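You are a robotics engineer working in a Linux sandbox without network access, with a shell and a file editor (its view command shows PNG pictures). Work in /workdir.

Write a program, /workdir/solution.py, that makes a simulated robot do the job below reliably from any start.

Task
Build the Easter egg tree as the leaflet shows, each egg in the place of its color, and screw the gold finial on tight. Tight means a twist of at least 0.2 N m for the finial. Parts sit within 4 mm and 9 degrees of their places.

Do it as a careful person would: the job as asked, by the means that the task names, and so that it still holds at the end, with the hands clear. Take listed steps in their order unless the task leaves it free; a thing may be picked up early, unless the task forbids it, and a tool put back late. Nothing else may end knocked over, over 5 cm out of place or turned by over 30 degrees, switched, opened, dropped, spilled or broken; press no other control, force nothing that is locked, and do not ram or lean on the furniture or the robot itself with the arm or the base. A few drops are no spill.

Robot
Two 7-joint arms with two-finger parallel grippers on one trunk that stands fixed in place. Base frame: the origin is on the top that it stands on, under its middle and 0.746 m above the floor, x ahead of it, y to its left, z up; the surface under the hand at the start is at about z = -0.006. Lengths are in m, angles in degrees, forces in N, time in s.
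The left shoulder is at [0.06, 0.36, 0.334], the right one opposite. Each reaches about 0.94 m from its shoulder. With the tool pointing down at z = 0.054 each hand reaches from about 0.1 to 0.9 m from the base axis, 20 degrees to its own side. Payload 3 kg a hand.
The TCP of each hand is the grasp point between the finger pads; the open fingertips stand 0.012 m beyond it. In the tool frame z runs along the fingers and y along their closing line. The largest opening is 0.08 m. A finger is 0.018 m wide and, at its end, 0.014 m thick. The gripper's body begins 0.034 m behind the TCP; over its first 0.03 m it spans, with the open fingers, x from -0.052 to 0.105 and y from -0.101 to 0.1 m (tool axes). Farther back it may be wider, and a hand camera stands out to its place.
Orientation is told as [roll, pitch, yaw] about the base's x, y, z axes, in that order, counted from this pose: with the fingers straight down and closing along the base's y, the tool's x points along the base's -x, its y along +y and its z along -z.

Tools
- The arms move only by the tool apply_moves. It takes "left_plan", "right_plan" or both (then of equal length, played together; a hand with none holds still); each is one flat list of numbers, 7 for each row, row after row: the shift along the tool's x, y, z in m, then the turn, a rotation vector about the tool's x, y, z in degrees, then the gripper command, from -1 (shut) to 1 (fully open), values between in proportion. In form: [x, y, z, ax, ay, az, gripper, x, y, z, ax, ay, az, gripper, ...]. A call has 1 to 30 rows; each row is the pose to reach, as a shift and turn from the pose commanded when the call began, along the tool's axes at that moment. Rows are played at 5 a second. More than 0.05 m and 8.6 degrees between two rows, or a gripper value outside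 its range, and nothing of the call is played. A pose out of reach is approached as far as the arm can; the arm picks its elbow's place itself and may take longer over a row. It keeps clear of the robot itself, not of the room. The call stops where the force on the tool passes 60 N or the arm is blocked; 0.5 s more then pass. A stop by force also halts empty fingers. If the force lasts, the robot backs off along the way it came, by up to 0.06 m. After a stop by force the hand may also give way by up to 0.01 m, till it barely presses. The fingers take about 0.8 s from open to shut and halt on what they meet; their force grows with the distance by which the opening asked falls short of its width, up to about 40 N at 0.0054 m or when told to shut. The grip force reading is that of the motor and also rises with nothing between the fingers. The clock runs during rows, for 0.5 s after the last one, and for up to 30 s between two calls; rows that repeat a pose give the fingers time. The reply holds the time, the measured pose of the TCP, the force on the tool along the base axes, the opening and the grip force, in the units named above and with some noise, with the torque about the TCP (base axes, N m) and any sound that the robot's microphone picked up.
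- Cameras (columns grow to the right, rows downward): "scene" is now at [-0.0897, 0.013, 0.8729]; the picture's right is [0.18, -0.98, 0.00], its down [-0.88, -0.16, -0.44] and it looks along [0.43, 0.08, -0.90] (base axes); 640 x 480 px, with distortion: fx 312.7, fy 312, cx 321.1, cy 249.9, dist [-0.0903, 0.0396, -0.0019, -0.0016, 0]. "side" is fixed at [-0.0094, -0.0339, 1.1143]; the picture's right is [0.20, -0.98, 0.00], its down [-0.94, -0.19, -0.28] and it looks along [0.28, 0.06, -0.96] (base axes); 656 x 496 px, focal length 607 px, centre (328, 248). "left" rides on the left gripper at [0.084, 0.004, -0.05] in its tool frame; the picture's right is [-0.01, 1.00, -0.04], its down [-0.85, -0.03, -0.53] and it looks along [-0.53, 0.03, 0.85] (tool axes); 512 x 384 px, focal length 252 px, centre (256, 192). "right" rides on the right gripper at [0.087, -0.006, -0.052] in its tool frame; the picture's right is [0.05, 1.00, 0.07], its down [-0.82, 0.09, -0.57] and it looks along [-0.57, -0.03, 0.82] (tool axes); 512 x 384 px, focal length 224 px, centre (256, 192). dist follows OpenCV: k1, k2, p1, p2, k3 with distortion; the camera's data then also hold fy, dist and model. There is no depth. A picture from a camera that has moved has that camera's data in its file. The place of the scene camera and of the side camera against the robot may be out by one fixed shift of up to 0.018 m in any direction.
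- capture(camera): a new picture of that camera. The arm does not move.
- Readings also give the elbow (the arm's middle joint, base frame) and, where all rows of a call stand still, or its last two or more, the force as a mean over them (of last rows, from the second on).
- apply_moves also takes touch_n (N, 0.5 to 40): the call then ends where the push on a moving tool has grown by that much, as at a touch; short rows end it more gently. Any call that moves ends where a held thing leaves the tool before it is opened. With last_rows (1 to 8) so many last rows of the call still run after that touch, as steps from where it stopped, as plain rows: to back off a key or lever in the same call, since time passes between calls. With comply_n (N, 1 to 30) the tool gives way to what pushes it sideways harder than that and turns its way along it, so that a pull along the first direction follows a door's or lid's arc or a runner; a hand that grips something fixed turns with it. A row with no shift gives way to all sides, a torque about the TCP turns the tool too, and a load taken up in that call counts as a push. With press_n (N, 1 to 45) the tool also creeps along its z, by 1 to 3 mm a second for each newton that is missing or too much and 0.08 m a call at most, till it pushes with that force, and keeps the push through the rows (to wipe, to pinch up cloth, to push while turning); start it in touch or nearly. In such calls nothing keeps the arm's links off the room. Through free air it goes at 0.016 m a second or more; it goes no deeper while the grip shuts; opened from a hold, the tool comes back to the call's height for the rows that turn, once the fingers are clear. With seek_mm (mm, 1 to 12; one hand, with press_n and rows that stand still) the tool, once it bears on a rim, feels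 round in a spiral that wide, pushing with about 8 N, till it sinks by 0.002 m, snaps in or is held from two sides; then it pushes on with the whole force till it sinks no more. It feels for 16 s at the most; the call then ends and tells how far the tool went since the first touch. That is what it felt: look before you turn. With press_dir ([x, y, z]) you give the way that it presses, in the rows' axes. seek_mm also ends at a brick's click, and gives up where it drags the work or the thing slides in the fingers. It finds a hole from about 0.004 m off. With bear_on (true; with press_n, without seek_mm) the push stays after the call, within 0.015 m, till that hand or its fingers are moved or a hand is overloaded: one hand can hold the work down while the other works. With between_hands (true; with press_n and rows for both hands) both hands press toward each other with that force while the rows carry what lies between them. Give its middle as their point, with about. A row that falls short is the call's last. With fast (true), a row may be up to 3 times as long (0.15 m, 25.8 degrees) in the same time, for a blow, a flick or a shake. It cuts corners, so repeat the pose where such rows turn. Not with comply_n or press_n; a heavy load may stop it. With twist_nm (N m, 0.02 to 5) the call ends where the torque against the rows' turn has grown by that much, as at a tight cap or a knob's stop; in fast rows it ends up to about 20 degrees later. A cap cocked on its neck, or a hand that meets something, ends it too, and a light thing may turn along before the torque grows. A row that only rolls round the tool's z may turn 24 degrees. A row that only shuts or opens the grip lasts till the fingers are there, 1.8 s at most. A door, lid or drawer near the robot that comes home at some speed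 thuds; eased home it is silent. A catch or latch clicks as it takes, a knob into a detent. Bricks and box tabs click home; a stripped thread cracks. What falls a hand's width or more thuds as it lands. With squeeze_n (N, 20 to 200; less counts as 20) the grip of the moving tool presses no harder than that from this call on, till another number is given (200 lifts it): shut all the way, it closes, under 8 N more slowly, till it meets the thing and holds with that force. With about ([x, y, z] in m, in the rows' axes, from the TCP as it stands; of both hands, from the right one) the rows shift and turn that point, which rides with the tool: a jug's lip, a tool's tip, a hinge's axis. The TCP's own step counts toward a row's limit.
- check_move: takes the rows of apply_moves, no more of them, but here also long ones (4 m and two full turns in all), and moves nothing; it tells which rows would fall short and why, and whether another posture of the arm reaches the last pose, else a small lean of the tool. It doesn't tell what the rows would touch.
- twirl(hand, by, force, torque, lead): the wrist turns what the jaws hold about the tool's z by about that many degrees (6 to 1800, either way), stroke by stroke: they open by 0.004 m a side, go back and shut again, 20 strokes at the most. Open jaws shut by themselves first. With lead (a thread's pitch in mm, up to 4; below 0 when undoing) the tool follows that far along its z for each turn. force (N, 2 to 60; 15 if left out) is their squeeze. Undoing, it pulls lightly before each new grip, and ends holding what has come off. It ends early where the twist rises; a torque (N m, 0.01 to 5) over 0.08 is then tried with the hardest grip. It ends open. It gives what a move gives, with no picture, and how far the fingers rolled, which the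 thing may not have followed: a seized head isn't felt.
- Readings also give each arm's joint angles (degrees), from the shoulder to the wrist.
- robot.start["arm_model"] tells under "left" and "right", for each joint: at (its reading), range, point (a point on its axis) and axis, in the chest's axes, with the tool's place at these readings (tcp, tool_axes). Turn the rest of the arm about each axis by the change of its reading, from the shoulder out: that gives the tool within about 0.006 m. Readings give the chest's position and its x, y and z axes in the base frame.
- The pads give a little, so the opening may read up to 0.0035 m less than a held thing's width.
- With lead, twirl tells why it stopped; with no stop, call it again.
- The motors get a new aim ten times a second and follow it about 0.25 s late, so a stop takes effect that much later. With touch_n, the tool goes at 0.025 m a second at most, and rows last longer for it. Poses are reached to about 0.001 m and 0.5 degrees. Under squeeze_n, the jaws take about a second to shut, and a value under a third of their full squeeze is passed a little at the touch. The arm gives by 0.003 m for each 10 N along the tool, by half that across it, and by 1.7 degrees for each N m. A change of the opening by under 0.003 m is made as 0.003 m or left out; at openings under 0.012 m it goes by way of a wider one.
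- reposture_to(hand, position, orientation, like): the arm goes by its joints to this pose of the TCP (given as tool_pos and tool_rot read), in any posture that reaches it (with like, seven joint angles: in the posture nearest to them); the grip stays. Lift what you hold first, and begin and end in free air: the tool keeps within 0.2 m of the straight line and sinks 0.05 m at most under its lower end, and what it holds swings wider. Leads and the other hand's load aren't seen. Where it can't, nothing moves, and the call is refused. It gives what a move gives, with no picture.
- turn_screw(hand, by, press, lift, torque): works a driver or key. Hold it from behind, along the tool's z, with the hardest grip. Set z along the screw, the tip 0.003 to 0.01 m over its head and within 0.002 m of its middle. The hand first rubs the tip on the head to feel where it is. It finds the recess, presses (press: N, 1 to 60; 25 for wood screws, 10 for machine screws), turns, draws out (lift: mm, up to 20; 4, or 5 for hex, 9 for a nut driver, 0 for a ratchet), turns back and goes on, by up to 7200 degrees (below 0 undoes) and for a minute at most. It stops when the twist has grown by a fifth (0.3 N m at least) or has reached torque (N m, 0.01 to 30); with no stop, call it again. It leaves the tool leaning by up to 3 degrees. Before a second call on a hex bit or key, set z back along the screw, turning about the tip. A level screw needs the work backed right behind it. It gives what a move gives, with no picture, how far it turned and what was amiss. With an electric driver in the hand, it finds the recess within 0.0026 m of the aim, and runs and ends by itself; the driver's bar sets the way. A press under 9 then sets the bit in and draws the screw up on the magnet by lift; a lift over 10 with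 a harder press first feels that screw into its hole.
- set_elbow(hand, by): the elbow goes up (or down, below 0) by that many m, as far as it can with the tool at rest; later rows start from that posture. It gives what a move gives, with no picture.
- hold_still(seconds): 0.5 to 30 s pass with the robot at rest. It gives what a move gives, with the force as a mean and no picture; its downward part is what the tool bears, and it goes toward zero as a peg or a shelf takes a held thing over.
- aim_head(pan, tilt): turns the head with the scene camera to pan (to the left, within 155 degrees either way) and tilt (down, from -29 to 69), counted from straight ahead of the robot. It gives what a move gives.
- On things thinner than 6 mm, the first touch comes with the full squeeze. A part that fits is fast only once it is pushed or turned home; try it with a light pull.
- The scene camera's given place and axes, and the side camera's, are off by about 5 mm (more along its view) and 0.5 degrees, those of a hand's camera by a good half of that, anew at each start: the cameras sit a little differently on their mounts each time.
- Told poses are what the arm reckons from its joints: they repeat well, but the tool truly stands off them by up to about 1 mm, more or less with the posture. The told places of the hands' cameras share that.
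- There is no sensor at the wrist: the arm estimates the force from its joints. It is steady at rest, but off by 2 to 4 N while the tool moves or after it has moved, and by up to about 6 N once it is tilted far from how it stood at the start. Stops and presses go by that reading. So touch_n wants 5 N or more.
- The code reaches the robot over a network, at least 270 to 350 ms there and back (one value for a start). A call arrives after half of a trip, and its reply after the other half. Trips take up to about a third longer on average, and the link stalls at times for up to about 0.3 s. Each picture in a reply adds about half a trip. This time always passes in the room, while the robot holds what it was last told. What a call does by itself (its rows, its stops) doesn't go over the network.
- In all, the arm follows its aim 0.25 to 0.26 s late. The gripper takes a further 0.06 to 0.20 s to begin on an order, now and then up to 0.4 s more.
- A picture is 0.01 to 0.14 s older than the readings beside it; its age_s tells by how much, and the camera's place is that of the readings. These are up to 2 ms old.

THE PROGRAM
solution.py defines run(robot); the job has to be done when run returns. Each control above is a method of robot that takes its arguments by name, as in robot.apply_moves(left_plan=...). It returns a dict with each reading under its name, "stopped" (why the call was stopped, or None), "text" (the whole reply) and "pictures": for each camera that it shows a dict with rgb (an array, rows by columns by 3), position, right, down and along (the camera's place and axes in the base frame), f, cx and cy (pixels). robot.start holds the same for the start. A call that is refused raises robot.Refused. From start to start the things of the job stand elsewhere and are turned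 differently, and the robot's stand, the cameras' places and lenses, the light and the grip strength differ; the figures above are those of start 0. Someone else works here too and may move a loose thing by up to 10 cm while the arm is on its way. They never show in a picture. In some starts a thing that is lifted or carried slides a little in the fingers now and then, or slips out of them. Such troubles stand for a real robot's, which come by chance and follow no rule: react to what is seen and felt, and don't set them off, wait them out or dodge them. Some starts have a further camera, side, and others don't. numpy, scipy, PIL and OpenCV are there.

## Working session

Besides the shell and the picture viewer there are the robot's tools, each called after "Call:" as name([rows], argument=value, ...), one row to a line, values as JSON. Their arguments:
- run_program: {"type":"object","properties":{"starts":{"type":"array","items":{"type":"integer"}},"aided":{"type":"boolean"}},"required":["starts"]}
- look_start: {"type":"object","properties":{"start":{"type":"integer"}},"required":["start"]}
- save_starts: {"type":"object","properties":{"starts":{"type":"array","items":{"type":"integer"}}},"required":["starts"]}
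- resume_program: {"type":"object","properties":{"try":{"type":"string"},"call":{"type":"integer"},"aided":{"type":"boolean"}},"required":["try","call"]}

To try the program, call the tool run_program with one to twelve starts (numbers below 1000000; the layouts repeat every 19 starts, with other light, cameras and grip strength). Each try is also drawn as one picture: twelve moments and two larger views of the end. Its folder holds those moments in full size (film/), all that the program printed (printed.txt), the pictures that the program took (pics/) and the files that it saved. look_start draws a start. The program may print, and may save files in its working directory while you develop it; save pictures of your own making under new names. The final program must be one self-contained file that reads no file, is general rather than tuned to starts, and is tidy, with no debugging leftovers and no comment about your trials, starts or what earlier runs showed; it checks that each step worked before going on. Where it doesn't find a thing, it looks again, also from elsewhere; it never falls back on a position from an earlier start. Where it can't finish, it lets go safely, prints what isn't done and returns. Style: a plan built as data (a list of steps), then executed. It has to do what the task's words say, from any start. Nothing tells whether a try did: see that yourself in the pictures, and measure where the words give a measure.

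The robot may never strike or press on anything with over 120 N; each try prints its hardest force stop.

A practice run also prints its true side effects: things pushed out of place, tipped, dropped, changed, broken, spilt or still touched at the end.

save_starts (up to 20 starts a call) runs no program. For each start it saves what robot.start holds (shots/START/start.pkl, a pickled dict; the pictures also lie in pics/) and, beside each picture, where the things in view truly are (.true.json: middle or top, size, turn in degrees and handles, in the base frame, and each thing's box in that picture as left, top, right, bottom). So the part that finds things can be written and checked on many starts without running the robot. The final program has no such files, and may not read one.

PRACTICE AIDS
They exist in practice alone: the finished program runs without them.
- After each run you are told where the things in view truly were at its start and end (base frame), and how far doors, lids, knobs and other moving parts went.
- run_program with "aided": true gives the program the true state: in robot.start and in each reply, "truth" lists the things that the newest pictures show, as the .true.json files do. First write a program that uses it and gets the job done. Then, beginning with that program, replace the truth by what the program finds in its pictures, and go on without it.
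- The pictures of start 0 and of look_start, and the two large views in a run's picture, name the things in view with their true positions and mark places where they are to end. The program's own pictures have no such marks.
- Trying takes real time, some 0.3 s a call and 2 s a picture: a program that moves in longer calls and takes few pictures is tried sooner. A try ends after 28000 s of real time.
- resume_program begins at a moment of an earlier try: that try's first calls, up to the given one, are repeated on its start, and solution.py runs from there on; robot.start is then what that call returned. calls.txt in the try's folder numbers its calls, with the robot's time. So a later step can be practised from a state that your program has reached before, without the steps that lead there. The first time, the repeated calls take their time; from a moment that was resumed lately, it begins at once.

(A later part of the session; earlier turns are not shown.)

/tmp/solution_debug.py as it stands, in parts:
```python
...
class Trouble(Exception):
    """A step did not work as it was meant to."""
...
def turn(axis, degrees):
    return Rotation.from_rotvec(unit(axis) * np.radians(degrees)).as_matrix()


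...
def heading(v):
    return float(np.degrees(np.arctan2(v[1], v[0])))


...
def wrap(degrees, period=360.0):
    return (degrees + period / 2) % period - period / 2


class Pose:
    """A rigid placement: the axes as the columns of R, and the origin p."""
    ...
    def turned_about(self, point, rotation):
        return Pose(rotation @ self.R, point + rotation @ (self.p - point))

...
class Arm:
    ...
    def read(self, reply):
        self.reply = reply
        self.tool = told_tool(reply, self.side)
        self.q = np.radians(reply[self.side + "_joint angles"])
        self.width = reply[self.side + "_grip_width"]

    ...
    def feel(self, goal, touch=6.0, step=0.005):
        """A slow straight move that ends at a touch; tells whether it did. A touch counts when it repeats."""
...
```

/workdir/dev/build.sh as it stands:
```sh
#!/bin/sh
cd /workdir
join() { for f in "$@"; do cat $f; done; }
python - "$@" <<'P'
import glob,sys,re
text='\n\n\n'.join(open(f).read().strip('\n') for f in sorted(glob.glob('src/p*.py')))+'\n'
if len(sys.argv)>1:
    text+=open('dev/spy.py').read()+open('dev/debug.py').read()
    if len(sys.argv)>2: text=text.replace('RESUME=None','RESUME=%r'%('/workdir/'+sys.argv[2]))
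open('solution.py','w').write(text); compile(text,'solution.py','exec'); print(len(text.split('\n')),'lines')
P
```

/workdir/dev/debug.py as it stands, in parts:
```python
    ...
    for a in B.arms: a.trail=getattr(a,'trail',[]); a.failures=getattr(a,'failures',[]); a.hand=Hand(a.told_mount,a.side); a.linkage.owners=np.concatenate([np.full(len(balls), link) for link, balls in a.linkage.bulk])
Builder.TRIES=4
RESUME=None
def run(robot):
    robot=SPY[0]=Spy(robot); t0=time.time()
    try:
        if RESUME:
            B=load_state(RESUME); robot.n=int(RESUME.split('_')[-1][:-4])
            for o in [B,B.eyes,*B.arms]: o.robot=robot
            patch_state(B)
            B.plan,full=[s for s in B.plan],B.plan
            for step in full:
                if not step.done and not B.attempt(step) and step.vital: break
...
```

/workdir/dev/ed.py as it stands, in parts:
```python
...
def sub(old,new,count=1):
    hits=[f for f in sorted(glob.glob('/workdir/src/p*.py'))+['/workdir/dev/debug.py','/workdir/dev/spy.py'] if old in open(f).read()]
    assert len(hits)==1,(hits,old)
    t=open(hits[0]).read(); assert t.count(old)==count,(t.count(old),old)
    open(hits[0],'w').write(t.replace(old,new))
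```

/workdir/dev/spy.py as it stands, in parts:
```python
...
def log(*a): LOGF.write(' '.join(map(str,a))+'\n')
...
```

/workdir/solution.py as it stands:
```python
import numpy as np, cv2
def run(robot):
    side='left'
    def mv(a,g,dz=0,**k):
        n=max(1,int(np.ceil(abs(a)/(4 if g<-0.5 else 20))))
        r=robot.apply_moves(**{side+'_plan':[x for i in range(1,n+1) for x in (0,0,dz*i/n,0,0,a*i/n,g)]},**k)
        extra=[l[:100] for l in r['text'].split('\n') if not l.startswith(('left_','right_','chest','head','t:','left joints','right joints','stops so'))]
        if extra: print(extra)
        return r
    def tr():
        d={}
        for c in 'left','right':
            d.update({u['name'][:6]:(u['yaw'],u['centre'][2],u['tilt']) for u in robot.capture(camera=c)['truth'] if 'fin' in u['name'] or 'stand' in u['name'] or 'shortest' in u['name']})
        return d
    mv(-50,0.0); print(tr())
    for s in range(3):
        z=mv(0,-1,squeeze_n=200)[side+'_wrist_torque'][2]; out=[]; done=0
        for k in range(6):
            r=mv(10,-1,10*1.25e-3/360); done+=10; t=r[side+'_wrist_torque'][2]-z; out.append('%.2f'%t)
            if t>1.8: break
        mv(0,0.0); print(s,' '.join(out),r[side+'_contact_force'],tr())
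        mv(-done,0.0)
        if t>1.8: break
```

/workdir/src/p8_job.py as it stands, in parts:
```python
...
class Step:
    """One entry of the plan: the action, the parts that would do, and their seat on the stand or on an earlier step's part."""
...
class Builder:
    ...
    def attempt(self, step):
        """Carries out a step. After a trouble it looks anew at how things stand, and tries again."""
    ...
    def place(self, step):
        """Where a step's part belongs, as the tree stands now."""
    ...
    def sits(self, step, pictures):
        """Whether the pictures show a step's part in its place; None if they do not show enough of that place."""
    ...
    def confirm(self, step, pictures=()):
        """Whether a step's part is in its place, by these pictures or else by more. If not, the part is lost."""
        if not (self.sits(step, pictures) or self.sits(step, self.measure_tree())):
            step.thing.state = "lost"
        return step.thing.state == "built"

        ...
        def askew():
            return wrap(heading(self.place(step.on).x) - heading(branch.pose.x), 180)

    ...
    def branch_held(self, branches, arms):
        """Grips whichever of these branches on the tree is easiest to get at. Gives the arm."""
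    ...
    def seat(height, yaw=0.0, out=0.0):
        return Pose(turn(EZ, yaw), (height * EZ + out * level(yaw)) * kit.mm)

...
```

```bash
cd /workdir && cat > dev/e_tmp.py <<'E'
from dev.ed import sub
sub('''        for step in self.plan:
            if not self.attempt(step) and step.vital:
                break
''','''        for k, step in enumerate(self.plan):
            if all(earlier.done for earlier in self.plan[:k] if earlier.vital):
                self.attempt(step)
''')
sub('''        def askew():
            return wrap(heading(self.place(step.on).x) - heading(branch.pose.x), 180)

        branch = step.on.thing
        if abs(askew()) > self.SQUARE:
            with self.branch_held([branch], self.arms) as arm:
                arm.feel(arm.aim.turned_about(branch.pose.p, turn(EZ, askew())), touch=8)
''','''        branch = step.on.thing
        if abs(self.askew(step.on)) > self.SQUARE:
            with self.branch_held([branch], self.arms) as arm:
                arm.feel(arm.aim.turned_about(branch.pose.p, turn(EZ, -self.askew(step.on))), touch=8)
''')
sub('''            if abs(askew()) > self.SQUARE:
                raise Trouble(f"the {branch.name} is still {abs(askew()):.0f} degrees askew")
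''','''            if abs(self.askew(step.on)) > self.SQUARE:
                raise Trouble(f"the {branch.name} is still askew")
''')
sub('''    def sight_post(self, pictures):
''','''    def askew(self, step):
        """By how many degrees a step's branch is turned from its place."""
        return wrap(heading(step.thing.pose.x) - heading(self.place(step).x), 180)

    def sight_post(self, pictures):
''')
sub('''        for step in self.plan:
            if step.done and step.thing and self.sits(step, pictures) is False and not self.confirm(step):
''','''        for step in self.plan:
            if step.action is Builder.straighten:
                step.done = abs(self.askew(step.on)) < 9
            elif step.done and step.thing and self.sits(step, pictures) is False and not self.confirm(step):
''')
sub('''        frame += [branch, Step(f"straighten the {size} branch", Builder.straighten, on=branch),
                  Step(f"thread a bead on the {size} branch", Builder.thread_bead, beads, seat(top + kit.bead.foot / kit.mm), vital=True)]
''','''        bead = Step(f"thread a bead on the {size} branch", Builder.thread_bead, beads, seat(top + kit.bead.foot / kit.mm), vital=True)
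        frame += [branch, Step(f"straighten the {size} branch", Builder.straighten, on=branch), bead]
''')
E
python -m dev.e_tmp && python - <<'E'
s=open('/workdir/dev/debug.py').read()
s=s.replace("Builder.TRIES=4\n","""Builder.TRIES=4
ASKEW=False
if ASKEW:
    _op=Builder.over_post
    def _over(s,step,height):
        import dataclasses,random
        if step.action is Builder.thread_branch:
            a=random.choice((-1,1))*random.uniform(4,16); log('ASKEW',a); step=dataclasses.replace(step,seat=step.seat@Pose(turn(EZ,a)))
        return _op(s,step,height)
    Builder.over_post=_over
""")
open('/workdir/dev/debug.py','w').write(s)
E
dev/build.sh debug && sed -i 's/^ASKEW=False/ASKEW=True/' solution.py && cat dev/fake.py | head -80
```

```text
2520 lines
"""Kinematic dry run of the whole plan with an all-knowing finder."""
from dev.st import *
import json,builtins,traceback
START=pickle.load(open('/workdir/shots/0/start.pkl','rb'))
class Refused(Exception): pass
class Fake:
    Refused=Refused
    def __init__(s,start):
        s.start=start; s.L={k:Linkage(start,k) for k in SIDES}; s.q={k:np.radians(start[k+'_joint angles']) for k in SIDES}; s.w={k:0.08 for k in SIDES}; s.n=0; s.expect=0.03; s.short=0
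    def reply(s):
        s.n+=1; r=dict(stopped=None,text='')
        for k in SIDES:
            T=s.L[k].tool(s.q[k]); r.update({k+'_tool_pos':T.p,k+'_tool_rot':Rotation.from_matrix(T.R@DOWN).as_euler('xyz',degrees=True),k+'_joint angles':np.degrees(s.q[k]),k+'_grip_width':s.w[k],k+'_contact_force':[0,0,0],k+'_wrist_torque':[0,0,0]})
        return r
    def reposture_to(s,hand,position,orientation,like): s.q[hand]=np.radians(like); return s.reply()
    def apply_moves(s,**k):
        side='left' if 'left_plan' in k else 'right'; L=s.L[side]; T=L.tool(s.q[side])
        for row in np.reshape(k[side+'_plan'],(-1,7)):
            q,ok=L.follow(s.q[side][None],T.nudged(np.r_[row[:3],np.radians(row[3:6])]))
            if not ok[0] or L.slack(q)[0]<0: s.short+=1
            s.q[side]=q[0]; s.w[side]=(row[6]+1)*0.04 or s.expect
        return s.reply()
class Pic:
    def __init__(s,p): s.pose=p
class Oracle(Finder):
    def fit(s,thing,pictures,spread,guess=None,pivot=None): return Fit(thing.pose,0.8,None,100)
    def in_hand(s,*a): return True
    def check_neighbours(s,*a): pass
    def recognise(s,*a,**k): return Fit(s.goal.pose,0.8,None,100)
def layout(B,rng,kit,plan):
    bench=B.bench; mm=kit.mm; things=bench.things
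    slots=list(rng.permutation([-0.06,0.005,0.07,0.135])-0.008)
    robot=Obstacles(balls=[TRUNK]+[a.linkage.column for a in B.arms])
    for t in things:
        if t.kind=='branch': t.pose=bench.mat@Pose(turn(EZ,90+rng.uniform(-7,7)),(slots.pop(),0.246*kit.scale,17*mm)); t.state='loose'
    for t in things:
        if t.kind!='branch': scatter(B,rng,t,(-0.115,rng.uniform(-0.105,0.105)) if t.kind=='bead' else (-0.1,-0.2) if t.kind=='finial' else (rng.choice([0.023,0.102]),rng.uniform(-0.374,-0.182)),0.13 if rng.random()<0.75 else 0.45,1 if t.kind=='finial' else 0.2 if t.kind=='egg' else 0.03,True)
def scatter(B,rng,t,at,far,tip,local=False):
    bench=B.bench; robot=Obstacles(balls=[TRUNK]+[a.linkage.column for a in B.arms])
    if not local: at=bench.mat.local(at)[:2]
    for _ in range(500):
        xy=at+level(rng.uniform(0,360))[:2]*far*rng.random()**0.7
        if not(-0.27<xy[0]<0.22 and abs(xy[1])<0.46): continue
        p=bench.mat((*xy,0)); p[2]=bench.floor(p)
        R=turn(EZ,rng.uniform(0,360))@turn(EY,(100 if t.kind=='egg' else 90)*(rng.random()<tip)); pose=resting(t.shape,p,R).pose; b=placed(pose,t.shape.balls)
        if ((bench.furniture()+robot+Obstacles(balls=[bench.balls([t])])).gap(b[:,:3])-b[:,3]).min()>0.003 and (bench.ground().gap(b[:,:3])-b[:,3]).min()>-0.003: t.pose,t.state=pose,'loose'; return
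def dry(seed,verbose=False):
    rng=np.random.default_rng(seed); robot=Fake(START); B=Builder(robot); kit=Kit(rng.uniform(0.94,1.0))
    mat=Pose(turn(EZ,rng.uniform(*MATS[3])),[rng.uniform(*MATS[k]) for k in range(3)])
    bench=B.bench=B.eyes.bench=Bench(kit,mat); bench.surveyed=True; B.finder=B.eyes.finder=Oracle(bench,NO_BALLS)
    bench.sheet=bench.sheet.shifted(mat.R@(rng.uniform(-0.01,0.01),rng.uniform(-0.03,0.03),0))
    for a in B.arms: a.surroundings=bench.obstacles; robot.q[a.side]=a.rest; a.parked=True
    for a in B.arms: a.read(robot.reply()); a.aim=a.tool
    B.eyes.capture=lambda arm:Pic(arm.tool@arm.mount)
    col=lambda h:0.2*level(h)[:2]
    B.plan=make_plan(kit,[(0,[col(-150),col(-20)]),(90,[col(140),col(50)]),(0,[col(-20),col(-150)]),(90,[col(50),col(140)])])
    bench.things=list(dict.fromkeys(t for s in B.plan for t in s.parts)); layout(B,rng,kit,B.plan)
    B.planner=Planner(bench,B.arms); H=B.handler=Handler(B.eyes,B.planner); notes=[]; stats=dict(aside=0,worst=[])
    Screwing.tighten=lambda s:True
    old_take=B.planner.to_take
    def to_take(*a,**k):
        t=time.time(); r=old_take(*a,**k)
        if verbose: builtins.print('   to_take',a[0].name,len(a),r and round(r[0],1),'%.1f'%(time.time()-t))
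        if r and 'arms' in k and (a[0].name=='longest branch' or not stats.get('held')): robot.expect=r[1].width; stats['held']=round(float(r[0]),1)
        if r: r[1].cost=r[0]
        return r
    B.planner.to_take=to_take
    def take(thing,way,*a,old=H.take,**k): robot.expect=way.width; stats['worst']+=[(thing.kind[0],round(float(way.cost),1))]*int(way.cost>6); return old(thing,way,*a,**k)
    def put_down(goal,old=H.put_down):
        B.finder.goal=goal; stats['aside']+=1
        if verbose: builtins.print('  aside',H.thing.name,goal.pose.p,goal.rigid)
        return old(goal)
    H.take,H.put_down=take,put_down
    def grope(s):
        t=time.time(); r=GROPE(s); stats.setdefault('grope',[]).append((r and len(r),round(time.time()-t))); return r
    Route.by_groping=grope
    globals_=Builder.attempt.__globals__; globals_['print']=lambda *a:(notes.append(' '.join(map(str,a))),sys.exc_info()[0] in (None,Trouble) or traceback.print_exc()); B.TRIES=2
    t0=time.time(); moved=rng.integers(1,18)
    for k,step in enumerate(B.plan):
        if verbose: builtins.print(step.text,'%.0f'%(time.time()-t0))
```

Call:
run_program(starts=[76,77,78,79], aided=true)

```text
start 76: the program ran to its end; ended at 1271 s after 791 calls; force stops 0; side effects: none; picture: runs/048_start76/film.png
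truly, at the start (base frame, m): longest branch middle [0.361, 0.333, 0.024], turned 86.0 degrees; spacer bead middle [0.472, -0.049, 0.016], turned -168.0 degrees; pink peg egg middle [0.499, 0.13, 0.024], turned 79.0 degrees; blue peg egg middle [0.437, -0.224, 0.024], turned -119.0 degrees; long branch middle [0.488, 0.333, 0.024], turned 80.0 degrees; spacer bead middle [0.218, 0.259, 0.016], turned -115.0 degrees; yellow peg egg middle [0.269, 0.018, 0.024], turned 102.0 degrees; green peg egg middle [0.446, -0.298, 0.024], turned 145.0 degrees; short branch middle [0.275, 0.324, 0.024], turned 80.0 degrees; spacer bead middle [0.17, 0.17, 0.008], turned 75.0 degrees; blue peg egg middle [0.36, -0.131, 0.024], turned -44.0 degrees; pink peg egg middle [0.582, -0.34, 0.009], turned 148.0 degrees; shortest branch middle [0.421, 0.334, 0.024], turned 102.0 degrees; spacer bead middle [0.144, -0.044, 0.008], turned 6.0 degrees; green peg egg middle [0.522, -0.203, 0.024], turned -56.0 degrees; yellow peg egg middle [0.348, -0.3, 0.024], turned -141.0 degrees
truly, at the end (base frame, m): longest branch middle [0.4, 0.124, 0.06], turned -2.0 degrees; spacer bead middle [0.401, 0.125, 0.074], turned -15.0 degrees; pink peg egg middle [0.272, -0.152, 0.024], turned 79.0 degrees; blue peg egg middle [0.437, -0.224, 0.024], turned -119.0 degrees; long branch middle [0.401, 0.124, 0.098], turned -93.0 degrees; spacer bead middle [0.401, 0.124, 0.15], turned -134.0 degrees; yellow peg egg middle [0.269, 0.018, 0.024], turned 102.0 degrees; green peg egg middle [0.446, -0.298, 0.024], turned 145.0 degrees; short branch middle [0.401, 0.124, 0.136], turned -4.0 degrees; spacer bead middle [0.274, -0.243, 0.016], turned -176.0 degrees; blue peg egg middle [0.36, -0.131,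 0.024], turned -44.0 degrees; pink peg egg middle [0.582, -0.34, 0.009], turned 148.0 degrees; shortest branch middle [0.401, 0.125, 0.174], turned 94.0 degrees; spacer bead middle [0.4, 0.124, 0.112], turned 124.0 degrees; green peg egg middle [0.522, -0.203, 0.024], turned -56.0 degrees; yellow peg egg middle [0.348, -0.3, 0.024], turned -141.0 degrees
To thread on the long branch: the long branch cannot be put down as it sits in the hand.
To straighten the short branch: the right arm did not arrive: stopped in row 4 (right hand): the arm was blocked (forearm on something outside); the commanded pose is now the measured one.
To thread a bead on the short branch: the bead is not where it was.
To thread on the shortest branch: the shortest branch cannot be put down as it sits in the hand.
To straighten the shortest branch: the right arm did not arrive: it fell short.
To straighten the shortest branch: the right arm did not arrive: it fell short.
To straighten the shortest branch: the right arm did not arrive: it fell short.
Looking from elsewhere: the right arm did not arrive: it fell short
To straighten the shortest branch: the right arm did not arrive: it fell short.
To thread a bead on the shortest branch: the tree is not where it was.
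To thread a bead on the shortest branch: the tree is not where it was.
To thread a bead on the shortest branch: the tree is not where it was.
To thread a bead on the shortest branch: the tree is not where it was.
Not done: straighten the shortest branch; thread a bead on the shortest branch; screw the finial on tight; set the blue egg on the longest branch; set the pink egg on the longest branch; set the green egg on the long branch; set the yellow egg on the long branch; set the pink egg on the short branch; set the blue egg on the short branch; set the yellow egg on the shortest branch; set the green egg on the shortest branch; look the tree over
wall 1304 robot 1182 calls 791 rss 474

start 77: the program ran to its end; ended at 1256 s after 788 calls; force stops 0; side effects: none; picture: runs/048_start77/film.png
truly, at the start (base frame, m): longest branch middle [0.417, 0.273, 0.02], turned 79.0 degrees; spacer bead middle [0.23, -0.021, 0.012], turned -44.0 degrees; pink peg egg middle [0.399, -0.274, 0.02], turned 70.0 degrees; blue peg egg middle [0.349, -0.149, 0.02], turned -6.0 degrees; long branch middle [0.536, 0.258, 0.02], turned 84.0 degrees; spacer bead middle [0.277, 0.33, 0.012], turned 0.0 degrees; yellow peg egg middle [0.317, -0.196, 0.02], turned 153.0 degrees; green peg egg middle [0.567, -0.256, 0.006], turned -122.0 degrees; short branch middle [0.344, 0.281, 0.02], turned 87.0 degrees; spacer bead middle [0.221, 0.176, 0.005], turned 105.0 degrees; blue peg egg middle [0.508, -0.384, 0.012], turned -27.0 degrees; pink peg egg middle [0.448, -0.362, 0.012], turned -31.0 degrees; shortest branch middle [0.471, 0.261, 0.02], turned 82.0 degrees; spacer bead middle [0.485, -0.068, 0.012], turned -145.0 degrees; green peg egg middle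 [0.382, -0.21, 0.02], turned 105.0 degrees; yellow peg egg middle [0.272, 0.232, 0.02], turned 168.0 degrees
truly, at the end (base frame, m): longest branch middle [0.422, 0.042, 0.053], turned 83.0 degrees; spacer bead middle [0.422, 0.042, 0.066], turned -142.0 degrees; pink peg egg middle [0.437, 0.158, 0.073], turned -65.0 degrees; blue peg egg middle [0.432, 0.112, 0.144], turned 26.0 degrees; long branch middle [0.422, 0.042, 0.088], turned 173.0 degrees; spacer bead middle [0.422, 0.042, 0.136], turned -108.0 degrees; yellow peg egg middle [0.474, 0.035, 0.179], turned 93.0 degrees; green peg egg middle [0.371, 0.049, 0.179], turned -95.0 degrees; short branch middle [0.422, 0.042, 0.123], turned 82.0 degrees; spacer bead middle [0.422, 0.042, 0.101], turned 80.0 degrees; blue peg egg middle [0.408, -0.075, 0.073], turned -87.0 degrees; pink peg egg middle [0.413, -0.028, 0.144], turned 134.0 degrees; shortest branch middle [0.422, 0.042, 0.159], turned 172.0 degrees; spacer bead middle [0.422, 0.042, 0.172], turned 94.0 degrees; green peg egg middle [0.517, 0.029, 0.109], turned 135.0 degrees; yellow peg egg middle [0.327, 0.054, 0.109], turned 17.0 degrees
The finial takes 0.66 N m after 4.6 turns.
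The tree is built and its finial is tight.
wall 1844 robot 1719 calls 788 rss 387

start 78: the program ran to its end; ended at 1665 s after 988 calls; force stops 0; side effects: none; picture: runs/048_start78/film.png
truly, at the start (base frame, m): longest branch middle [0.344, 0.278, 0.028], turned 89.0 degrees; spacer bead middle [0.169, 0.05, 0.013], turned -135.0 degrees; pink peg egg middle [0.347, -0.322, 0.028], turned 0.0 degrees; blue peg egg middle [0.206, 0.274, 0.028], turned 28.0 degrees; long branch middle [0.445, 0.265, 0.028], turned -93.0 degrees; spacer bead middle [0.098, -0.032, 0.013], turned 113.0 degrees; yellow peg egg middle [0.397, -0.209, 0.028], turned 44.0 degrees; green peg egg middle [0.325, -0.183, 0.028], turned -86.0 degrees; short branch middle [0.28, 0.286, 0.028], turned 90.0 degrees; spacer bead middle [0.482, -0.093, 0.021], turned -142.0 degrees; blue peg egg middle [0.35, -0.117, 0.028], turned -147.0 degrees; pink peg egg middle [0.551, -0.233, 0.014], turned -14.0 degrees; shortest branch middle [0.395, 0.267, 0.028], turned 93.0 degrees; spacer bead middle [0.38, -0.284, 0.021], turned -35.0 degrees; green peg egg middle [0.232, -0.176, 0.028], turned -148.0 degrees; yellow peg egg middle [0.445, -0.369, 0.02], turned -143.0 degrees
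truly, at the end (base frame, m): longest branch middle [0.37, 0.045, 0.062], turned 89.0 degrees; spacer bead middle [0.37, 0.045, 0.147], turned -124.0 degrees; pink peg egg middle [0.373, 0.164, 0.083], turned -30.0 degrees; blue peg egg middle [0.369, 0.117, 0.155], turned 163.0 degrees; long branch middle [0.37, 0.045, 0.098], turned 1.0 degrees; spacer bead middle [0.37, 0.045, 0.183], turned 140.0 degrees; yellow peg egg middle [0.273, 0.044, 0.119], turned -106.0 degrees; green peg egg middle [0.318, 0.044, 0.19], turned 170.0 degrees; short branch middle [0.37, 0.045, 0.134], turned 91.0 degrees; spacer bead middle [0.37, 0.046, 0.075], turned 45.0 degrees; blue peg egg middle [0.369, -0.074, 0.083], turned -57.0 degrees; pink peg egg middle [0.372, -0.026, 0.155], turned 42.0 degrees; shortest branch middle [0.37, 0.045, 0.17], turned 2.0 degrees; spacer bead middle [0.37, 0.046, 0.111], turned -78.0 degrees; green peg egg middle [0.468, 0.046, 0.119], turned -148.0 degrees; yellow peg egg middle [0.424, 0.047, 0.19], turned 142.0 degrees
To thread on the longest branch: the longest branch cannot be put down as it sits in the hand.
To thread on the longest branch: the longest branch cannot be put down as it sits in the hand.
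The finial takes 0.53 N m after 6.3 turns.
The tree is built and its finial is tight.
wall 2385 robot 2233 calls 988 rss 387

start 79: the program ran to its end; ended at 1435 s after 853 calls; force stops 0; side effects: none; picture: runs/048_start79/film.png
truly, at the start (base frame, m): longest branch middle [0.429, 0.289, 0.027], turned 75.0 degrees; spacer bead middle [0.421, -0.205, 0.019], turned 145.0 degrees; pink peg egg middle [0.504, -0.196, 0.027], turned -92.0 degrees; blue peg egg middle [0.349, -0.159, 0.027], turned 17.0 degrees; long branch middle [0.545, 0.292, 0.027], turned 83.0 degrees; spacer bead middle [0.489, -0.339, 0.019], turned -13.0 degrees; yellow peg egg middle [0.381, -0.056, 0.027], turned 126.0 degrees; green peg egg middle [0.253, -0.121, 0.027], turned -148.0 degrees; short branch middle [0.358, 0.289, 0.027], turned 73.0 degrees; spacer bead middle [0.211, 0.069, 0.011], turned 167.0 degrees; blue peg egg middle [0.474, -0.12, 0.027], turned -49.0 degrees; pink peg egg middle [0.454, -0.238, 0.027], turned -154.0 degrees; shortest branch middle [0.491, 0.279, 0.027], turned -97.0 degrees; spacer bead middle [0.23, -0.002, 0.019], turned 69.0 degrees; green peg egg middle [0.336, -0.326, 0.027], turned -170.0 degrees; yellow peg egg middle [0.262, 0.233, 0.027], turned 87.0 degrees
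truly, at the end (base frame, m): longest branch middle [0.422, 0.048, 0.063], turned 81.0 degrees; spacer bead middle [0.422, 0.047, 0.189], turned -73.0 degrees; pink peg egg middle [0.41, -0.027, 0.159], turned -48.0 degrees; blue peg egg middle [0.402, -0.075, 0.084], turned 46.0 degrees; long branch middle [0.422, 0.047, 0.1], turned 171.0 degrees; spacer bead middle [0.422, 0.047, 0.114], turned 111.0 degrees; yellow peg egg middle [0.321, 0.063, 0.122], turned 141.0 degrees; green peg egg middle [0.523, 0.031, 0.122], turned 140.0 degrees; short branch middle [0.422, 0.047, 0.137], turned 81.0 degrees; spacer bead middle [0.422, 0.047, 0.151], turned -178.0 degrees; blue peg egg middle [0.435, 0.122, 0.159], turned -20.0 degrees; pink peg egg middle [0.442, 0.171, 0.084], turned 30.0 degrees; shortest branch middle [0.422, 0.047, 0.175], turned 171.0 degrees; spacer bead middle [0.422, 0.048, 0.076], turned -51.0 degrees; green peg egg middle [0.368, 0.056, 0.197], turned -95.0 degrees; yellow peg egg middle [0.477, 0.038, 0.197], turned 87.0 degrees
To thread on the long branch: the long branch cannot be put down as it sits in the hand.
The finial takes 1.51 N m after 5.0 turns.
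The tree is built and its finial is tight.
wall 1974 robot 1800 calls 853 rss 435
```

```bash
cd /workdir && grep -n -E "PRINT|STEP|ASKEW|WANTED|REFUSED|FAILED|^scale" runs/048_start76/log.txt | cut -c1-220
```

```text
88:scale 0.9959056809082343 stand [399.2, 80.6, 2.4] 1.7035430936128784 77s
106:==== STEP clear the ground round the stand call 61
168:==== STEP thread on the longest branch call 86
169:ASKEW -10.06191215536159
243:==== STEP straighten the longest branch call 130
264:==== STEP thread a bead on the longest branch call 143
304:==== STEP thread on the long branch call 165
305:ASKEW -9.762623437229504
371:PRINT To thread on the long branch: the long branch cannot be put down as it sits in the hand.
396:ASKEW -5.285104911936346
438:==== STEP straighten the long branch call 250
458:==== STEP thread a bead on the long branch call 262
507:==== STEP thread on the short branch call 292
508:ASKEW -11.844741609649413
555:==== STEP straighten the short branch call 319
571:PRINT To straighten the short branch: the right arm did not arrive: stopped in row 4 (right hand): the arm was blocked (forearm on something outside); the commanded pose is now the measured one.
606:==== STEP thread a bead on the short branch call 352
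617:PRINT To thread a bead on the short branch: the bead is not where it was.
692:==== STEP thread on the shortest branch call 406
693:ASKEW 9.2106669116478
815:PRINT To thread on the shortest branch: the shortest branch cannot be put down as it sits in the hand.
847:ASKEW 6.242225839847876
917:==== STEP straighten the shortest branch call 556
931:PRINT To straighten the shortest branch: the right arm did not arrive: it fell short.
961:PRINT To straighten the shortest branch: the right arm did not arrive: it fell short.
983:PRINT To straighten the shortest branch: the right arm did not arrive: it fell short.
986:PRINT Looking from elsewhere: the right arm did not arrive: it fell short
1005:PRINT To straighten the shortest branch: the right arm did not arrive: it fell short.
1006:==== FAILED straighten the shortest branch 114s 
1007:==== STEP thread a bead on the shortest branch call 614
1074:PRINT To thread a bead on the shortest branch: the tree is not where it was.
1140:PRINT To thread a bead on the shortest branch: the tree is not where it was.
1223:PRINT To thread a bead on the shortest branch: the tree is not where it was.
1297:PRINT To thread a bead on the shortest branch: the tree is not where it was.
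1298:==== FAILED thread a bead on the shortest branch 250s ERR [0.8, 0.0, -0.0] tilt 0/0
1314:PRINT Not done: straighten the shortest branch; thread a bead on the shortest branch; screw the finial on tight; set the blue egg on the longest branch; set the pink egg on the longest branch; set the green egg on t
1324:PRINT wall 1304 robot 1182 calls 791 rss 474
```

View /workdir/runs/048_start76/film.png

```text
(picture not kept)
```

```bash
cd /workdir; sed -n 553,606p runs/048_start76/log.txt | sed 's/, /,/g' | cut -c1-230
```

```text
  sits short branch True
==== done thread on the short branch 45s ERR [-0.6,1.1,-0.8] tilt 0/0 yaw -101.0/79.0
==== STEP straighten the short branch call 319
  to_take short branch  (1.94,'right',[392.4,54.6,132.2],'tilt 40') 0.3s
320 503.7 apply r [0.3819,0.005,0.1951] [-0.6,-19.9,79.2] F [-0.4,0.3,-3.2] -0.25 w 0.032  
321 505.2 repos r [0.3752,-0.0214,0.27] [-0.7,-19.9,79.1] F [0.3,0.9,-2.7] -0.22 w 0.032 [39,-16,8,151,25,30,-53] 
322 506.9 repos r [0.4356,-0.0273,0.245] [-21.0,-1.8,120.7] F [-1.0,-0.8,-3.1] 0.02 w 0.032 [28,-7,14,149,-2,17,-76] 
323 508.5 repos r [0.4572,-0.0079,0.2206] [-21.5,18.6,162.2] F [-1.0,-0.9,-3.2] 0.06 w 0.032 [24,1,14,147,-29,5,-100] 
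324 510.8 repos r [0.3859,0.0195,0.1887] [-0.1,39.9,-101.0] F [0.8,-0.1,-1.1] -0.03 w 0.032 [-6,18,36,141,-87,-21,-142] 
325 capture right #89
    fit short branch sup 0.53 n 229 d [0.2,-1.3,0.5] 0.2
326 514.3 apply r [0.3929,0.0526,0.1466] [-0.3,39.8,-101.2] F [0.1,-0.1,-2.6] -0.01 w 0.032  
327 515.7 apply r [0.3926,0.0531,0.1324] [-0.3,39.9,-101.2] F [-1.0,0.1,-2.5] -0.09 w 0.032  
328 517.1 apply r [0.3925,0.052,0.1321] [0.3,39.9,-100.8] F [-0.7,-2.7,-2.2] -0.13 w 0.0179  
329 518.7 apply r [0.3932,0.0519,0.1311] [-0.4,39.8,-95.4] F [-1.4,-3.5,0.0] 0.13 w 0.0179  ['touch']
330 520.2 apply r [0.3996,0.0523,0.1337] [0.2,39.9,-89.2] F [0.3,1.5,-2.5] -0.19 w 0.0179  
331 521.4 apply r [0.3996,0.0523,0.1337] [0.2,40.0,-89.2] F [0.3,1.6,-2.3] -0.15 w 0.032  
332 523.7 apply r [0.3964,0.0444,0.1602] [0.1,40.0,-89.2] F [-0.2,0.1,-3.2] 0.03 w 0.032  ['the right forearm leant on something,up to 62 N','stopped in row 4 (right hand): the arm was blocked (forearm on something outside); the c
PRINT To straighten the short branch: the right arm did not arrive: stopped in row 4 (right hand): the arm was blocked (forearm on something outside); the commanded pose is now the measured one.
333 529.2 repos r [0.5275,-0.0119,0.207] [10.7,31.3,-106.3] F [-0.7,-1.2,-3.4] 0.09 w 0.032 [-38,34,67,132,-72,13,-165] 
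334 531.2 repos r [0.4619,0.0762,0.2338] [-10.4,18.4,-165.6] F [-1.2,-0.6,-2.2] -0.17 w 0.032 [-15,18,61,130,-38,24,-122] 
335 533.3 repos r [0.3179,0.1617,0.3049] [-15.9,-1.7,144.1] F [0.9,-1.9,-3.0] -0.02 w 0.032 [8,1,56,127,-3,36,-78] 
336 536.8 repos r [0.3857,0.0591,0.2988] [0.1,2.8,91.5] F [-0.7,0.4,-0.6] 0.16 w 0.032 [4,0,49,123,-2,59,-38] 
337 capture right #90
338 539.5 repos r [0.3379,0.044,0.288] [0.0,-12.3,41.6] F [-0.5,-0.3,-1.9] -0.05 w 0.032 [44,-12,12,142,-1,37,15] 
339 capture right #91
340 542.7 repos r [0.3362,0.1137,0.2874] [0.0,-11.8,-18.3] F [0.3,-0.7,-0.3] -0.06 w 0.032 [41,2,22,124,-16,54,90] 
341 capture right #92
    fit stand sup 0.64 n 406 d [2.2,0.3,0.5] 0.0
    fit longest branch sup 0.68 n 425 d [-0.5,0.3,0.8] 2.3
    fit longest branch sup 0.68 n 425 d [-0.5,0.3,0.9] 5.7
    fit longest branch sup 0.69 n 421 d [-0.5,0.4,0.8] 0.1
    fit long branch sup 0.64 n 413 d [-0.7,0.5,0.7] 0.3
    fit short branch sup 0.62 n 406 d [-1.5,1.8,0.1] 9.5
  to_take short branch  (1.95,'right',[398.8,40.9,133.2],'tilt 40') 0.3s
342 544.9 apply r [0.3364,0.1135,0.2875] [0.0,-11.8,-18.2] F [0.3,-0.5,-0.3] -0.07 w 0.032  
343 547.6 repos r [0.3695,0.0599,0.2667] [4.3,34.2,-65.0] F [-0.4,1.0,-1.1] 0.02 w 0.032 [34,-4,14,139,53,39,74] 
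344 549.3 repos r [0.3999,0.0052,0.1885] [0.1,40.1,-89.5] F [-0.1,-0.2,-2.2] -0.23 w 0.032 [33,2,12,144,83,27,60] 
345 capture right #93
    fit short branch sup 0.68 n 209 d [0.4,-0.1,-0.2] 0.3
346 552.9 apply r [0.399,0.0406,0.1472] [0.2,40.0,-89.3] F [1.3,1.2,-2.2] -0.1 w 0.032  
347 554.3 apply r [0.3993,0.0407,0.1332] [-0.2,39.7,-89.5] F [0.9,0.0,-1.8] -0.14 w 0.032  
348 555.7 apply r [0.3994,0.0407,0.1332] [-0.2,39.7,-89.5] F [0.9,0.3,-1.6] -0.15 w 0.0179  
349 556.7 apply r [0.401,0.0408,0.1333] [-0.1,39.7,-87.3] F [2.0,0.2,-1.6] -0.2 w 0.0179  
350 557.9 apply r [0.4009,0.0408,0.1333] [-0.1,39.7,-87.3] F [1.1,0.2,-1.8] -0.18 w 0.032  
351 559.7 apply r [0.4024,0.0053,0.1892] [-0.1,39.7,-87.3] F [0.3,0.5,-2.7] -0.03 w 0.032  
352 capture right #94
    fit short branch sup 0.68 n 213 d [-0.6,0.3,0.4] 9.9
    fit short branch sup 0.68 n 213 d [-0.6,0.3,0.4] 4.9
    fit short branch sup 0.68 n 213 d [-0.6,0.3,0.4] 0.4
    fit short branch sup 0.68 n 213 d [-0.6,0.3,0.4] 5.1
  sits short branch True
==== done straighten the short branch 56s 
==== STEP thread a bead on the short branch call 352
```

```bash
cd /workdir && sed -n 915,1006p runs/048_start76/log.txt | sed 's/, /,/g' | cut -c1-250 | grep -v "^    fit" | head -70; python -m dev.o5 048
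```

```text
  sits shortest branch True
==== done thread on the shortest branch 268s ERR [-0.8,-0.5,-1.8] tilt 0/0 yaw 10.3/-170.0
==== STEP straighten the shortest branch call 556
  to_take shortest branch  (0.88,'right',[431.7,86.4,169.2],'tilt -20') 0.1s
557 877.7 apply r [0.4411,0.0879,0.2343] [-0.8,-8.1,-169.7] F [0.6,0.5,-1.4] -0.22 w 0.032  
558 879.1 repos r [0.4506,0.0876,0.2275] [0.4,-20.4,-169.9] F [1.3,1.2,0.5] -0.26 w 0.032 [38,24,9,100,8,74,-147] 
559 capture right #144
560 882.5 apply r [0.4315,0.0867,0.1841] [0.0,-20.4,-169.7] F [0.7,0.7,-0.1] -0.05 w 0.032  
561 883.9 apply r [0.4318,0.0865,0.1709] [-0.1,-20.5,-169.7] F [1.7,1.1,-0.4] -0.01 w 0.032  
562 884.9 apply r [0.4312,0.086,0.1701] [0.3,-20.1,-169.5] F [1.1,1.9,-0.9] 0.04 w 0.032  
563 885.9 apply r [0.4322,0.086,0.1705] [0.2,-20.1,-169.5] F [0.4,1.3,0.5] 0.07 w 0.032  
564 887.1 apply r [0.4323,0.0862,0.1706] [0.2,-20.6,-169.6] F [2.2,2.6,0.1] 0.02 w 0.0174  
565 888.5 apply r [0.4322,0.0825,0.1706] [0.1,-20.5,-175.7] F [0.9,1.5,-0.8] -0.13 w 0.0174  
566 890.1 apply r [0.4322,0.0825,0.1706] [0.1,-20.5,-175.6] F [0.6,1.2,-0.8] -0.1 w 0.0325  
567 891.9 apply r [0.4519,0.0843,0.2257] [0.1,-20.5,-175.6] F [0.2,1.6,-0.5] -0.04 w 0.0325  
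PRINT To straighten the shortest branch: the right arm did not arrive: it fell short.
568 894.7 repos r [0.4028,0.0672,0.2626] [3.9,-4.6,117.2] F [0.5,0.2,-2.8] -0.08 w 0.0325 [43,6,7,122,6,54,-71] 
569 897.4 repos r [0.3465,0.0347,0.2865] [-0.1,-12.0,51.6] F [0.4,-0.9,-1.8] 0.02 w 0.0325 [45,-12,9,143,2,37,1] 
570 capture right #145
571 899.2 repos r [0.3398,0.0444,0.2872] [-0.1,-12.0,41.7] F [0.5,-1.4,-2.0] 0.07 w 0.0325 [43,-12,13,142,-1,38,15] 
572 capture right #146
573 902.5 repos r [0.3379,0.1145,0.2871] [0.1,-12.3,-18.3] F [-1.0,-1.1,-2.0] -0.01 w 0.0325 [41,2,22,124,-16,53,91] 
574 capture right #147
  to_take shortest branch  (1.21,'right',[425.4,86.1,164.8],'tilt 38') 0.1s
575 904.6 apply r [0.338,0.1143,0.2871] [0.1,-12.2,-18.2] F [-0.9,-1.2,-2.2] -0.02 w 0.0325  
576 906.4 repos r [0.4143,0.1011,0.2359] [-13.3,13.5,-8.7] F [0.5,1.1,0.6] -0.02 w 0.0325 [38,23,15,101,-1,76,60] 
577 908.1 repos r [0.4641,0.079,0.185] [-1.8,43.0,9.7] F [0.6,2.3,0.5] -0.03 w 0.0325 [35,43,8,78,15,98,29] 
578 capture right #148
579 910.9 apply r [0.4255,0.0852,0.1775] [-0.1,40.5,11.1] F [0.8,1.9,1.7] 0.09 w 0.0325  
580 912.3 apply r [0.4257,0.0854,0.1644] [-0.1,40.5,11.1] F [1.1,1.7,0.5] -0.12 w 0.0325  
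581 913.3 apply r [0.4256,0.0865,0.1647] [-0.1,40.0,11.6] F [1.2,1.6,0.5] -0.2 w 0.0325  
582 914.3 apply r [0.4249,0.086,0.1649] [-0.1,40.5,11.6] F [2.1,2.2,0.0] -0.15 w 0.0325  
583 915.7 apply r [0.4258,0.0861,0.1652] [-0.1,40.5,11.3] F [3.0,1.7,1.9] -0.18 w 0.0179  
584 917.1 apply r [0.4258,0.0837,0.1649] [-0.2,40.6,5.4] F [1.4,0.5,1.1] 0.05 w 0.0179  
585 918.3 apply r [0.4257,0.0839,0.1651] [-0.2,40.6,5.2] F [1.3,2.6,1.7] -0.05 w 0.032  
586 920.1 apply r [0.4608,0.085,0.1775] [-0.2,40.6,5.2] F [0.1,0.9,1.6] 0.03 w 0.032  
PRINT To straighten the shortest branch: the right arm did not arrive: it fell short.
587 922.9 repos r [0.3471,0.035,0.2832] [-0.1,-12.3,51.8] F [-0.7,0.6,-2.5] -0.05 w 0.032 [46,-12,8,143,2,36,1] 
588 capture right #149
589 924.6 repos r [0.3404,0.0446,0.2828] [0.0,-12.1,41.7] F [-0.4,-1.9,-2.4] -0.08 w 0.032 [44,-11,12,142,-1,37,15] 
590 capture right #150
591 927.9 repos r [0.339,0.115,0.2834] [0.0,-12.3,-18.4] F [-1.0,-1.6,-1.8] -0.07 w 0.032 [42,3,20,123,-16,53,91] 
592 capture right #151
  to_take shortest branch  (1.93,'right',[431.4,87.7,116.3],'tilt -13') 0.2s
593 930.1 apply r [0.339,0.1149,0.2834] [0.0,-12.2,-18.4] F [-0.7,-1.6,-1.8] -0.06 w 0.032  
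594 934.0 repos r [0.3562,0.1279,0.2331] [-10.3,-1.6,28.8] F [-0.4,-0.9,-0.8] 0.1 w 0.032 [32,14,31,116,-20,57,46] 
595 936.0 repos r [0.3741,0.1389,0.1992] [-1.8,8.6,74.8] F [0.0,-1.3,-1.2] 0.07 w 0.032 [22,25,40,110,-23,60,-1] 
596 938.1 repos r [0.4018,0.1468,0.1855] [10.0,1.2,119.5] F [-0.8,0.6,-1.3] -0.27 w 0.032 [12,36,49,103,-25,64,-48] 
597 940.2 repos r [0.4503,0.1444,0.1986] [3.9,-14.7,160.9] F [0.6,1.1,-1.4] 0.0 w 0.032 [0,48,61,96,-30,68,-93] 
598 941.7 repos r [0.5048,0.0926,0.1747] [5.2,-21.7,152.1] F [1.6,1.6,0.2] -0.23 w 0.032 [-10,59,68,94,-34,72,-90] 
599 943.4 repos r [0.4827,0.0466,0.0876] [-1.5,-26.5,-171.4] F [3.9,6.3,22.8] -0.07 w 0.0322 [-12,66,65,97,-42,76,-123] 
PRINT To straighten the shortest branch: the right arm did not arrive: it fell short.
600 945.6 repos r [0.4081,0.0525,0.2895] [14.7,-21.1,168.8] F [0.9,2.0,-0.6] -0.01 w 0.032 [-8,30,65,102,-13,87,-110] 
601 947.5 repos r [0.3736,0.0551,0.2283] [12.9,-6.4,133.7] F [1.1,8.0,17.9] 0.02 w 0.032 [16,11,36,121,2,62,-84] 
PRINT Looking from elsewhere: the right arm did not arrive: it fell short
602 949.1 repos r [0.4353,0.0208,0.2517] [0.1,-12.4,131.6] F [0.0,1.1,-2.2] -0.1 w 0.032 [28,4,15,127,15,50,-99] 
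603 capture right #152
604 952.1 repos r [0.3922,0.0147,0.237] [-9.3,-8.7,84.5] F [0.7,-1.0,-1.9] -0.16 w 0.032 [30,-5,19,144,-2,29,-33] 
605 954.7 repos r [0.3073,0.0161,0.2289] [0.0,-27.1,41.6] F [0.5,-0.9,-2.5] -0.09 w 0.032 [36,-14,20,161,-18,6,32] 
606 capture right #153
607 957.5 repos r [0.3386,0.1148,0.252] [-0.2,-12.1,-18.4] F [0.1,-0.5,-1.0] -0.18 w 0.032 [53,5,9,125,-17,49,92] 
608 capture right #154
  to_take shortest branch  (1.93,'right',[431.4,87.7,116.3],'tilt -13') 0.2s
609 963.6 apply r [0.3384,0.1149,0.252] [-0.2,-12.2,-18.3] F [-0.2,-0.3,-1.5] -0.18 w 0.032  
610 966.1 repos r [0.3398,0.1091,0.2215] [-13.9,0.2,24.1] F [0.3,-1.9,-1.6] 0.01 w 0.032 [39,13,24,118,-19,60,50] 
611 968.0 repos r [0.3418,0.1035,0.2138] [-5.0,17.6,65.3] F [0.4,-0.8,-1.0] -0.25 w 0.032 [25,21,38,112,-19,71,7] 
612 970.1 repos r [0.3533,0.0957,0.2348] [17.3,14.8,110.2] F [0.5,-0.6,-0.3] -0.14 w 0.032 [11,28,53,106,-20,82,-36] 
613 972.0 repos r [0.3835,0.0759,0.2901] [24.3,-8.2,147.0] F [-0.3,0.6,-0.7] -0.24 w 0.032 [-5,35,69,99,-21,92,-78] 
614 974.1 repos r [0.4827,0.0466,0.0851] [0.4,-27.0,-172.0] F [3.2,5.2,20.1] 0.0 w 0.0317 [-10,66,64,96,-41,77,-123] 
PRINT To straighten the shortest branch: the right arm did not arrive: it fell short.
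048_start76   1.7 -11 | -1 | -4 -7 | -4 -2 | -4 -2 -13 | -1 +1 +1 | +0 +2 +2 +8 | -4 -5 -6 +2
048_start77  -5.4 +7 | -1 | +0 +10 | +0 +1 | -1 -1 -9 | -1 -1 +1 | -1 -1 +1 -7 | -1 -1 +0 +2 | -2 -2 -2 -2 | -2 -2 -3 -3
048_start78   1.5 +9 | -0 | -0 +9 | -0 +1 | -0 +1 +11 | -0 +1 +2 | -0 +1 +2 +15 | -0 +1 +2 +4 | -2 -0 -0 +1 | -2 -0 -0 +1
048_start79  -6.5 -11 | -1 | +0 +7 | +0 +1 | +0 +1 -7 | -1 +0 +0 | +0 +1 +1 +8 | +0 +1 +1 +3 | -3 -2 -3 -3 | -3 -3 -3 -3
```

```bash
cd /workdir && cat dev/st.py | head -30; grep -n "\.inv" src/*.py | cut -c1-170; ls runs/048_start76/*.pkl
```

```text
"""load a saved Builder state offline"""
import pickle,time,glob,sys,os
for f in sorted(glob.glob('/workdir/src/p*.py')): exec(compile(open(f).read(),f,'exec'))
np.set_printoptions(suppress=True,linewidth=200,precision=3)
def load_state(path):
    class U(pickle.Unpickler):
        def persistent_load(s,n): return eval(n,globals())
    B=U(open('/workdir/runs/'+path,'rb')).load()
    for a in B.arms: a.failures=getattr(a,'failures',[])
    return B
def shots(run): return pickle.load(open('/workdir/runs/%s/shots.pkl'%run,'rb'))['shots']
class Rb: pass
def shot(B,s):
    rb=Rb(); B.eyes.robot=rb; rb.capture=lambda camera:{'pictures':{camera:s['data']}}
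    a=B.arms[SIDES.index(s['cam'])]; a.width=s['width']; p=B.eyes.capture(a); p.truth=s['truth']; p.tool=a.tool; return p
src/p0_head.py:98:        step = self.inv @ other
src/p1_arm.py:256:        self.told_mount = told_tool(robot.start, side).inv @ told_camera(robot.start["pictures"][side])
src/p1_arm.py:410:            steps = [self.aim.inv @ pose for pose in poses[k:k + 30]]
src/p1_arm.py:440:                self.play([self.aim @ self.tool.inv @ pose])
src/p2_picture.py:158:        R, p = stacked([plane.inv @ picture.pose.nudged(corrections[picture.name]) for picture in pictures])
src/p2_picture.py:165:    doubts = np.sqrt(np.diag(np.linalg.inv(solved.jac.T @ solved.jac)))
src/p3_shapes.py:60:        seen = picture.pose.inv @ pose
src/p3_shapes.py:65:        facing = (unit(seen.inv.p - points) * normals).sum(1) > 0.3
src/p4_fit.py:126:            pose = pivot.nudged(change) @ pivot.inv @ guess
src/p5_bench.py:84:        change = stand_pose @ self.stand.pose.inv
src/p5_bench.py:265:        guesses.append(tool @ squared(thing.shape, tool.inv @ thing.pose))
src/p6_eyes.py:34:        tool = told_camera(data) @ arm.told_mount.inv
src/p7_hands.py:16:            return [self.pose @ Pose(turn(EZ, yaw)) @ hold.inv for yaw in (0, 180)]
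src/p7_hands.py:18:            return [self.pose @ hold.inv]
src/p7_hands.py:133:            load = placed(grip.inv @ pose, thing.shape.balls) if thing.state != "built" else NO_BALLS
src/p7_hands.py:139:            hold = grip.inv @ pose
src/p7_hands.py:140:            along = hold.inv.p[0 if thing.kind == "branch" else 2]
src/p7_hands.py:257:        hold = arm.tool.inv @ thing.pose
src/p7_hands.py:279:        self.set_hold(arm.tool.inv @ thing.pose)
src/p8_job.py:250:        start, near, grip = (branch.pose @ before.inv @ pose for pose in way.path)
src/p8_job.py:259:            start, near = (arm.aim @ grip.inv @ pose for pose in (start, near))
runs/048_start76/shots.pkl
runs/048_start76/state_130.pkl
runs/048_start76/state_143.pkl
runs/048_start76/state_165.pkl
runs/048_start76/state_250.pkl
runs/048_start76/state_262.pkl
runs/048_start76/state_292.pkl
runs/048_start76/state_319.pkl
runs/048_start76/state_352.pkl
runs/048_start76/state_406.pkl
runs/048_start76/state_556.pkl
runs/048_start76/state_61.pkl
runs/048_start76/state_614.pkl
runs/048_start76/state_86.pkl
```

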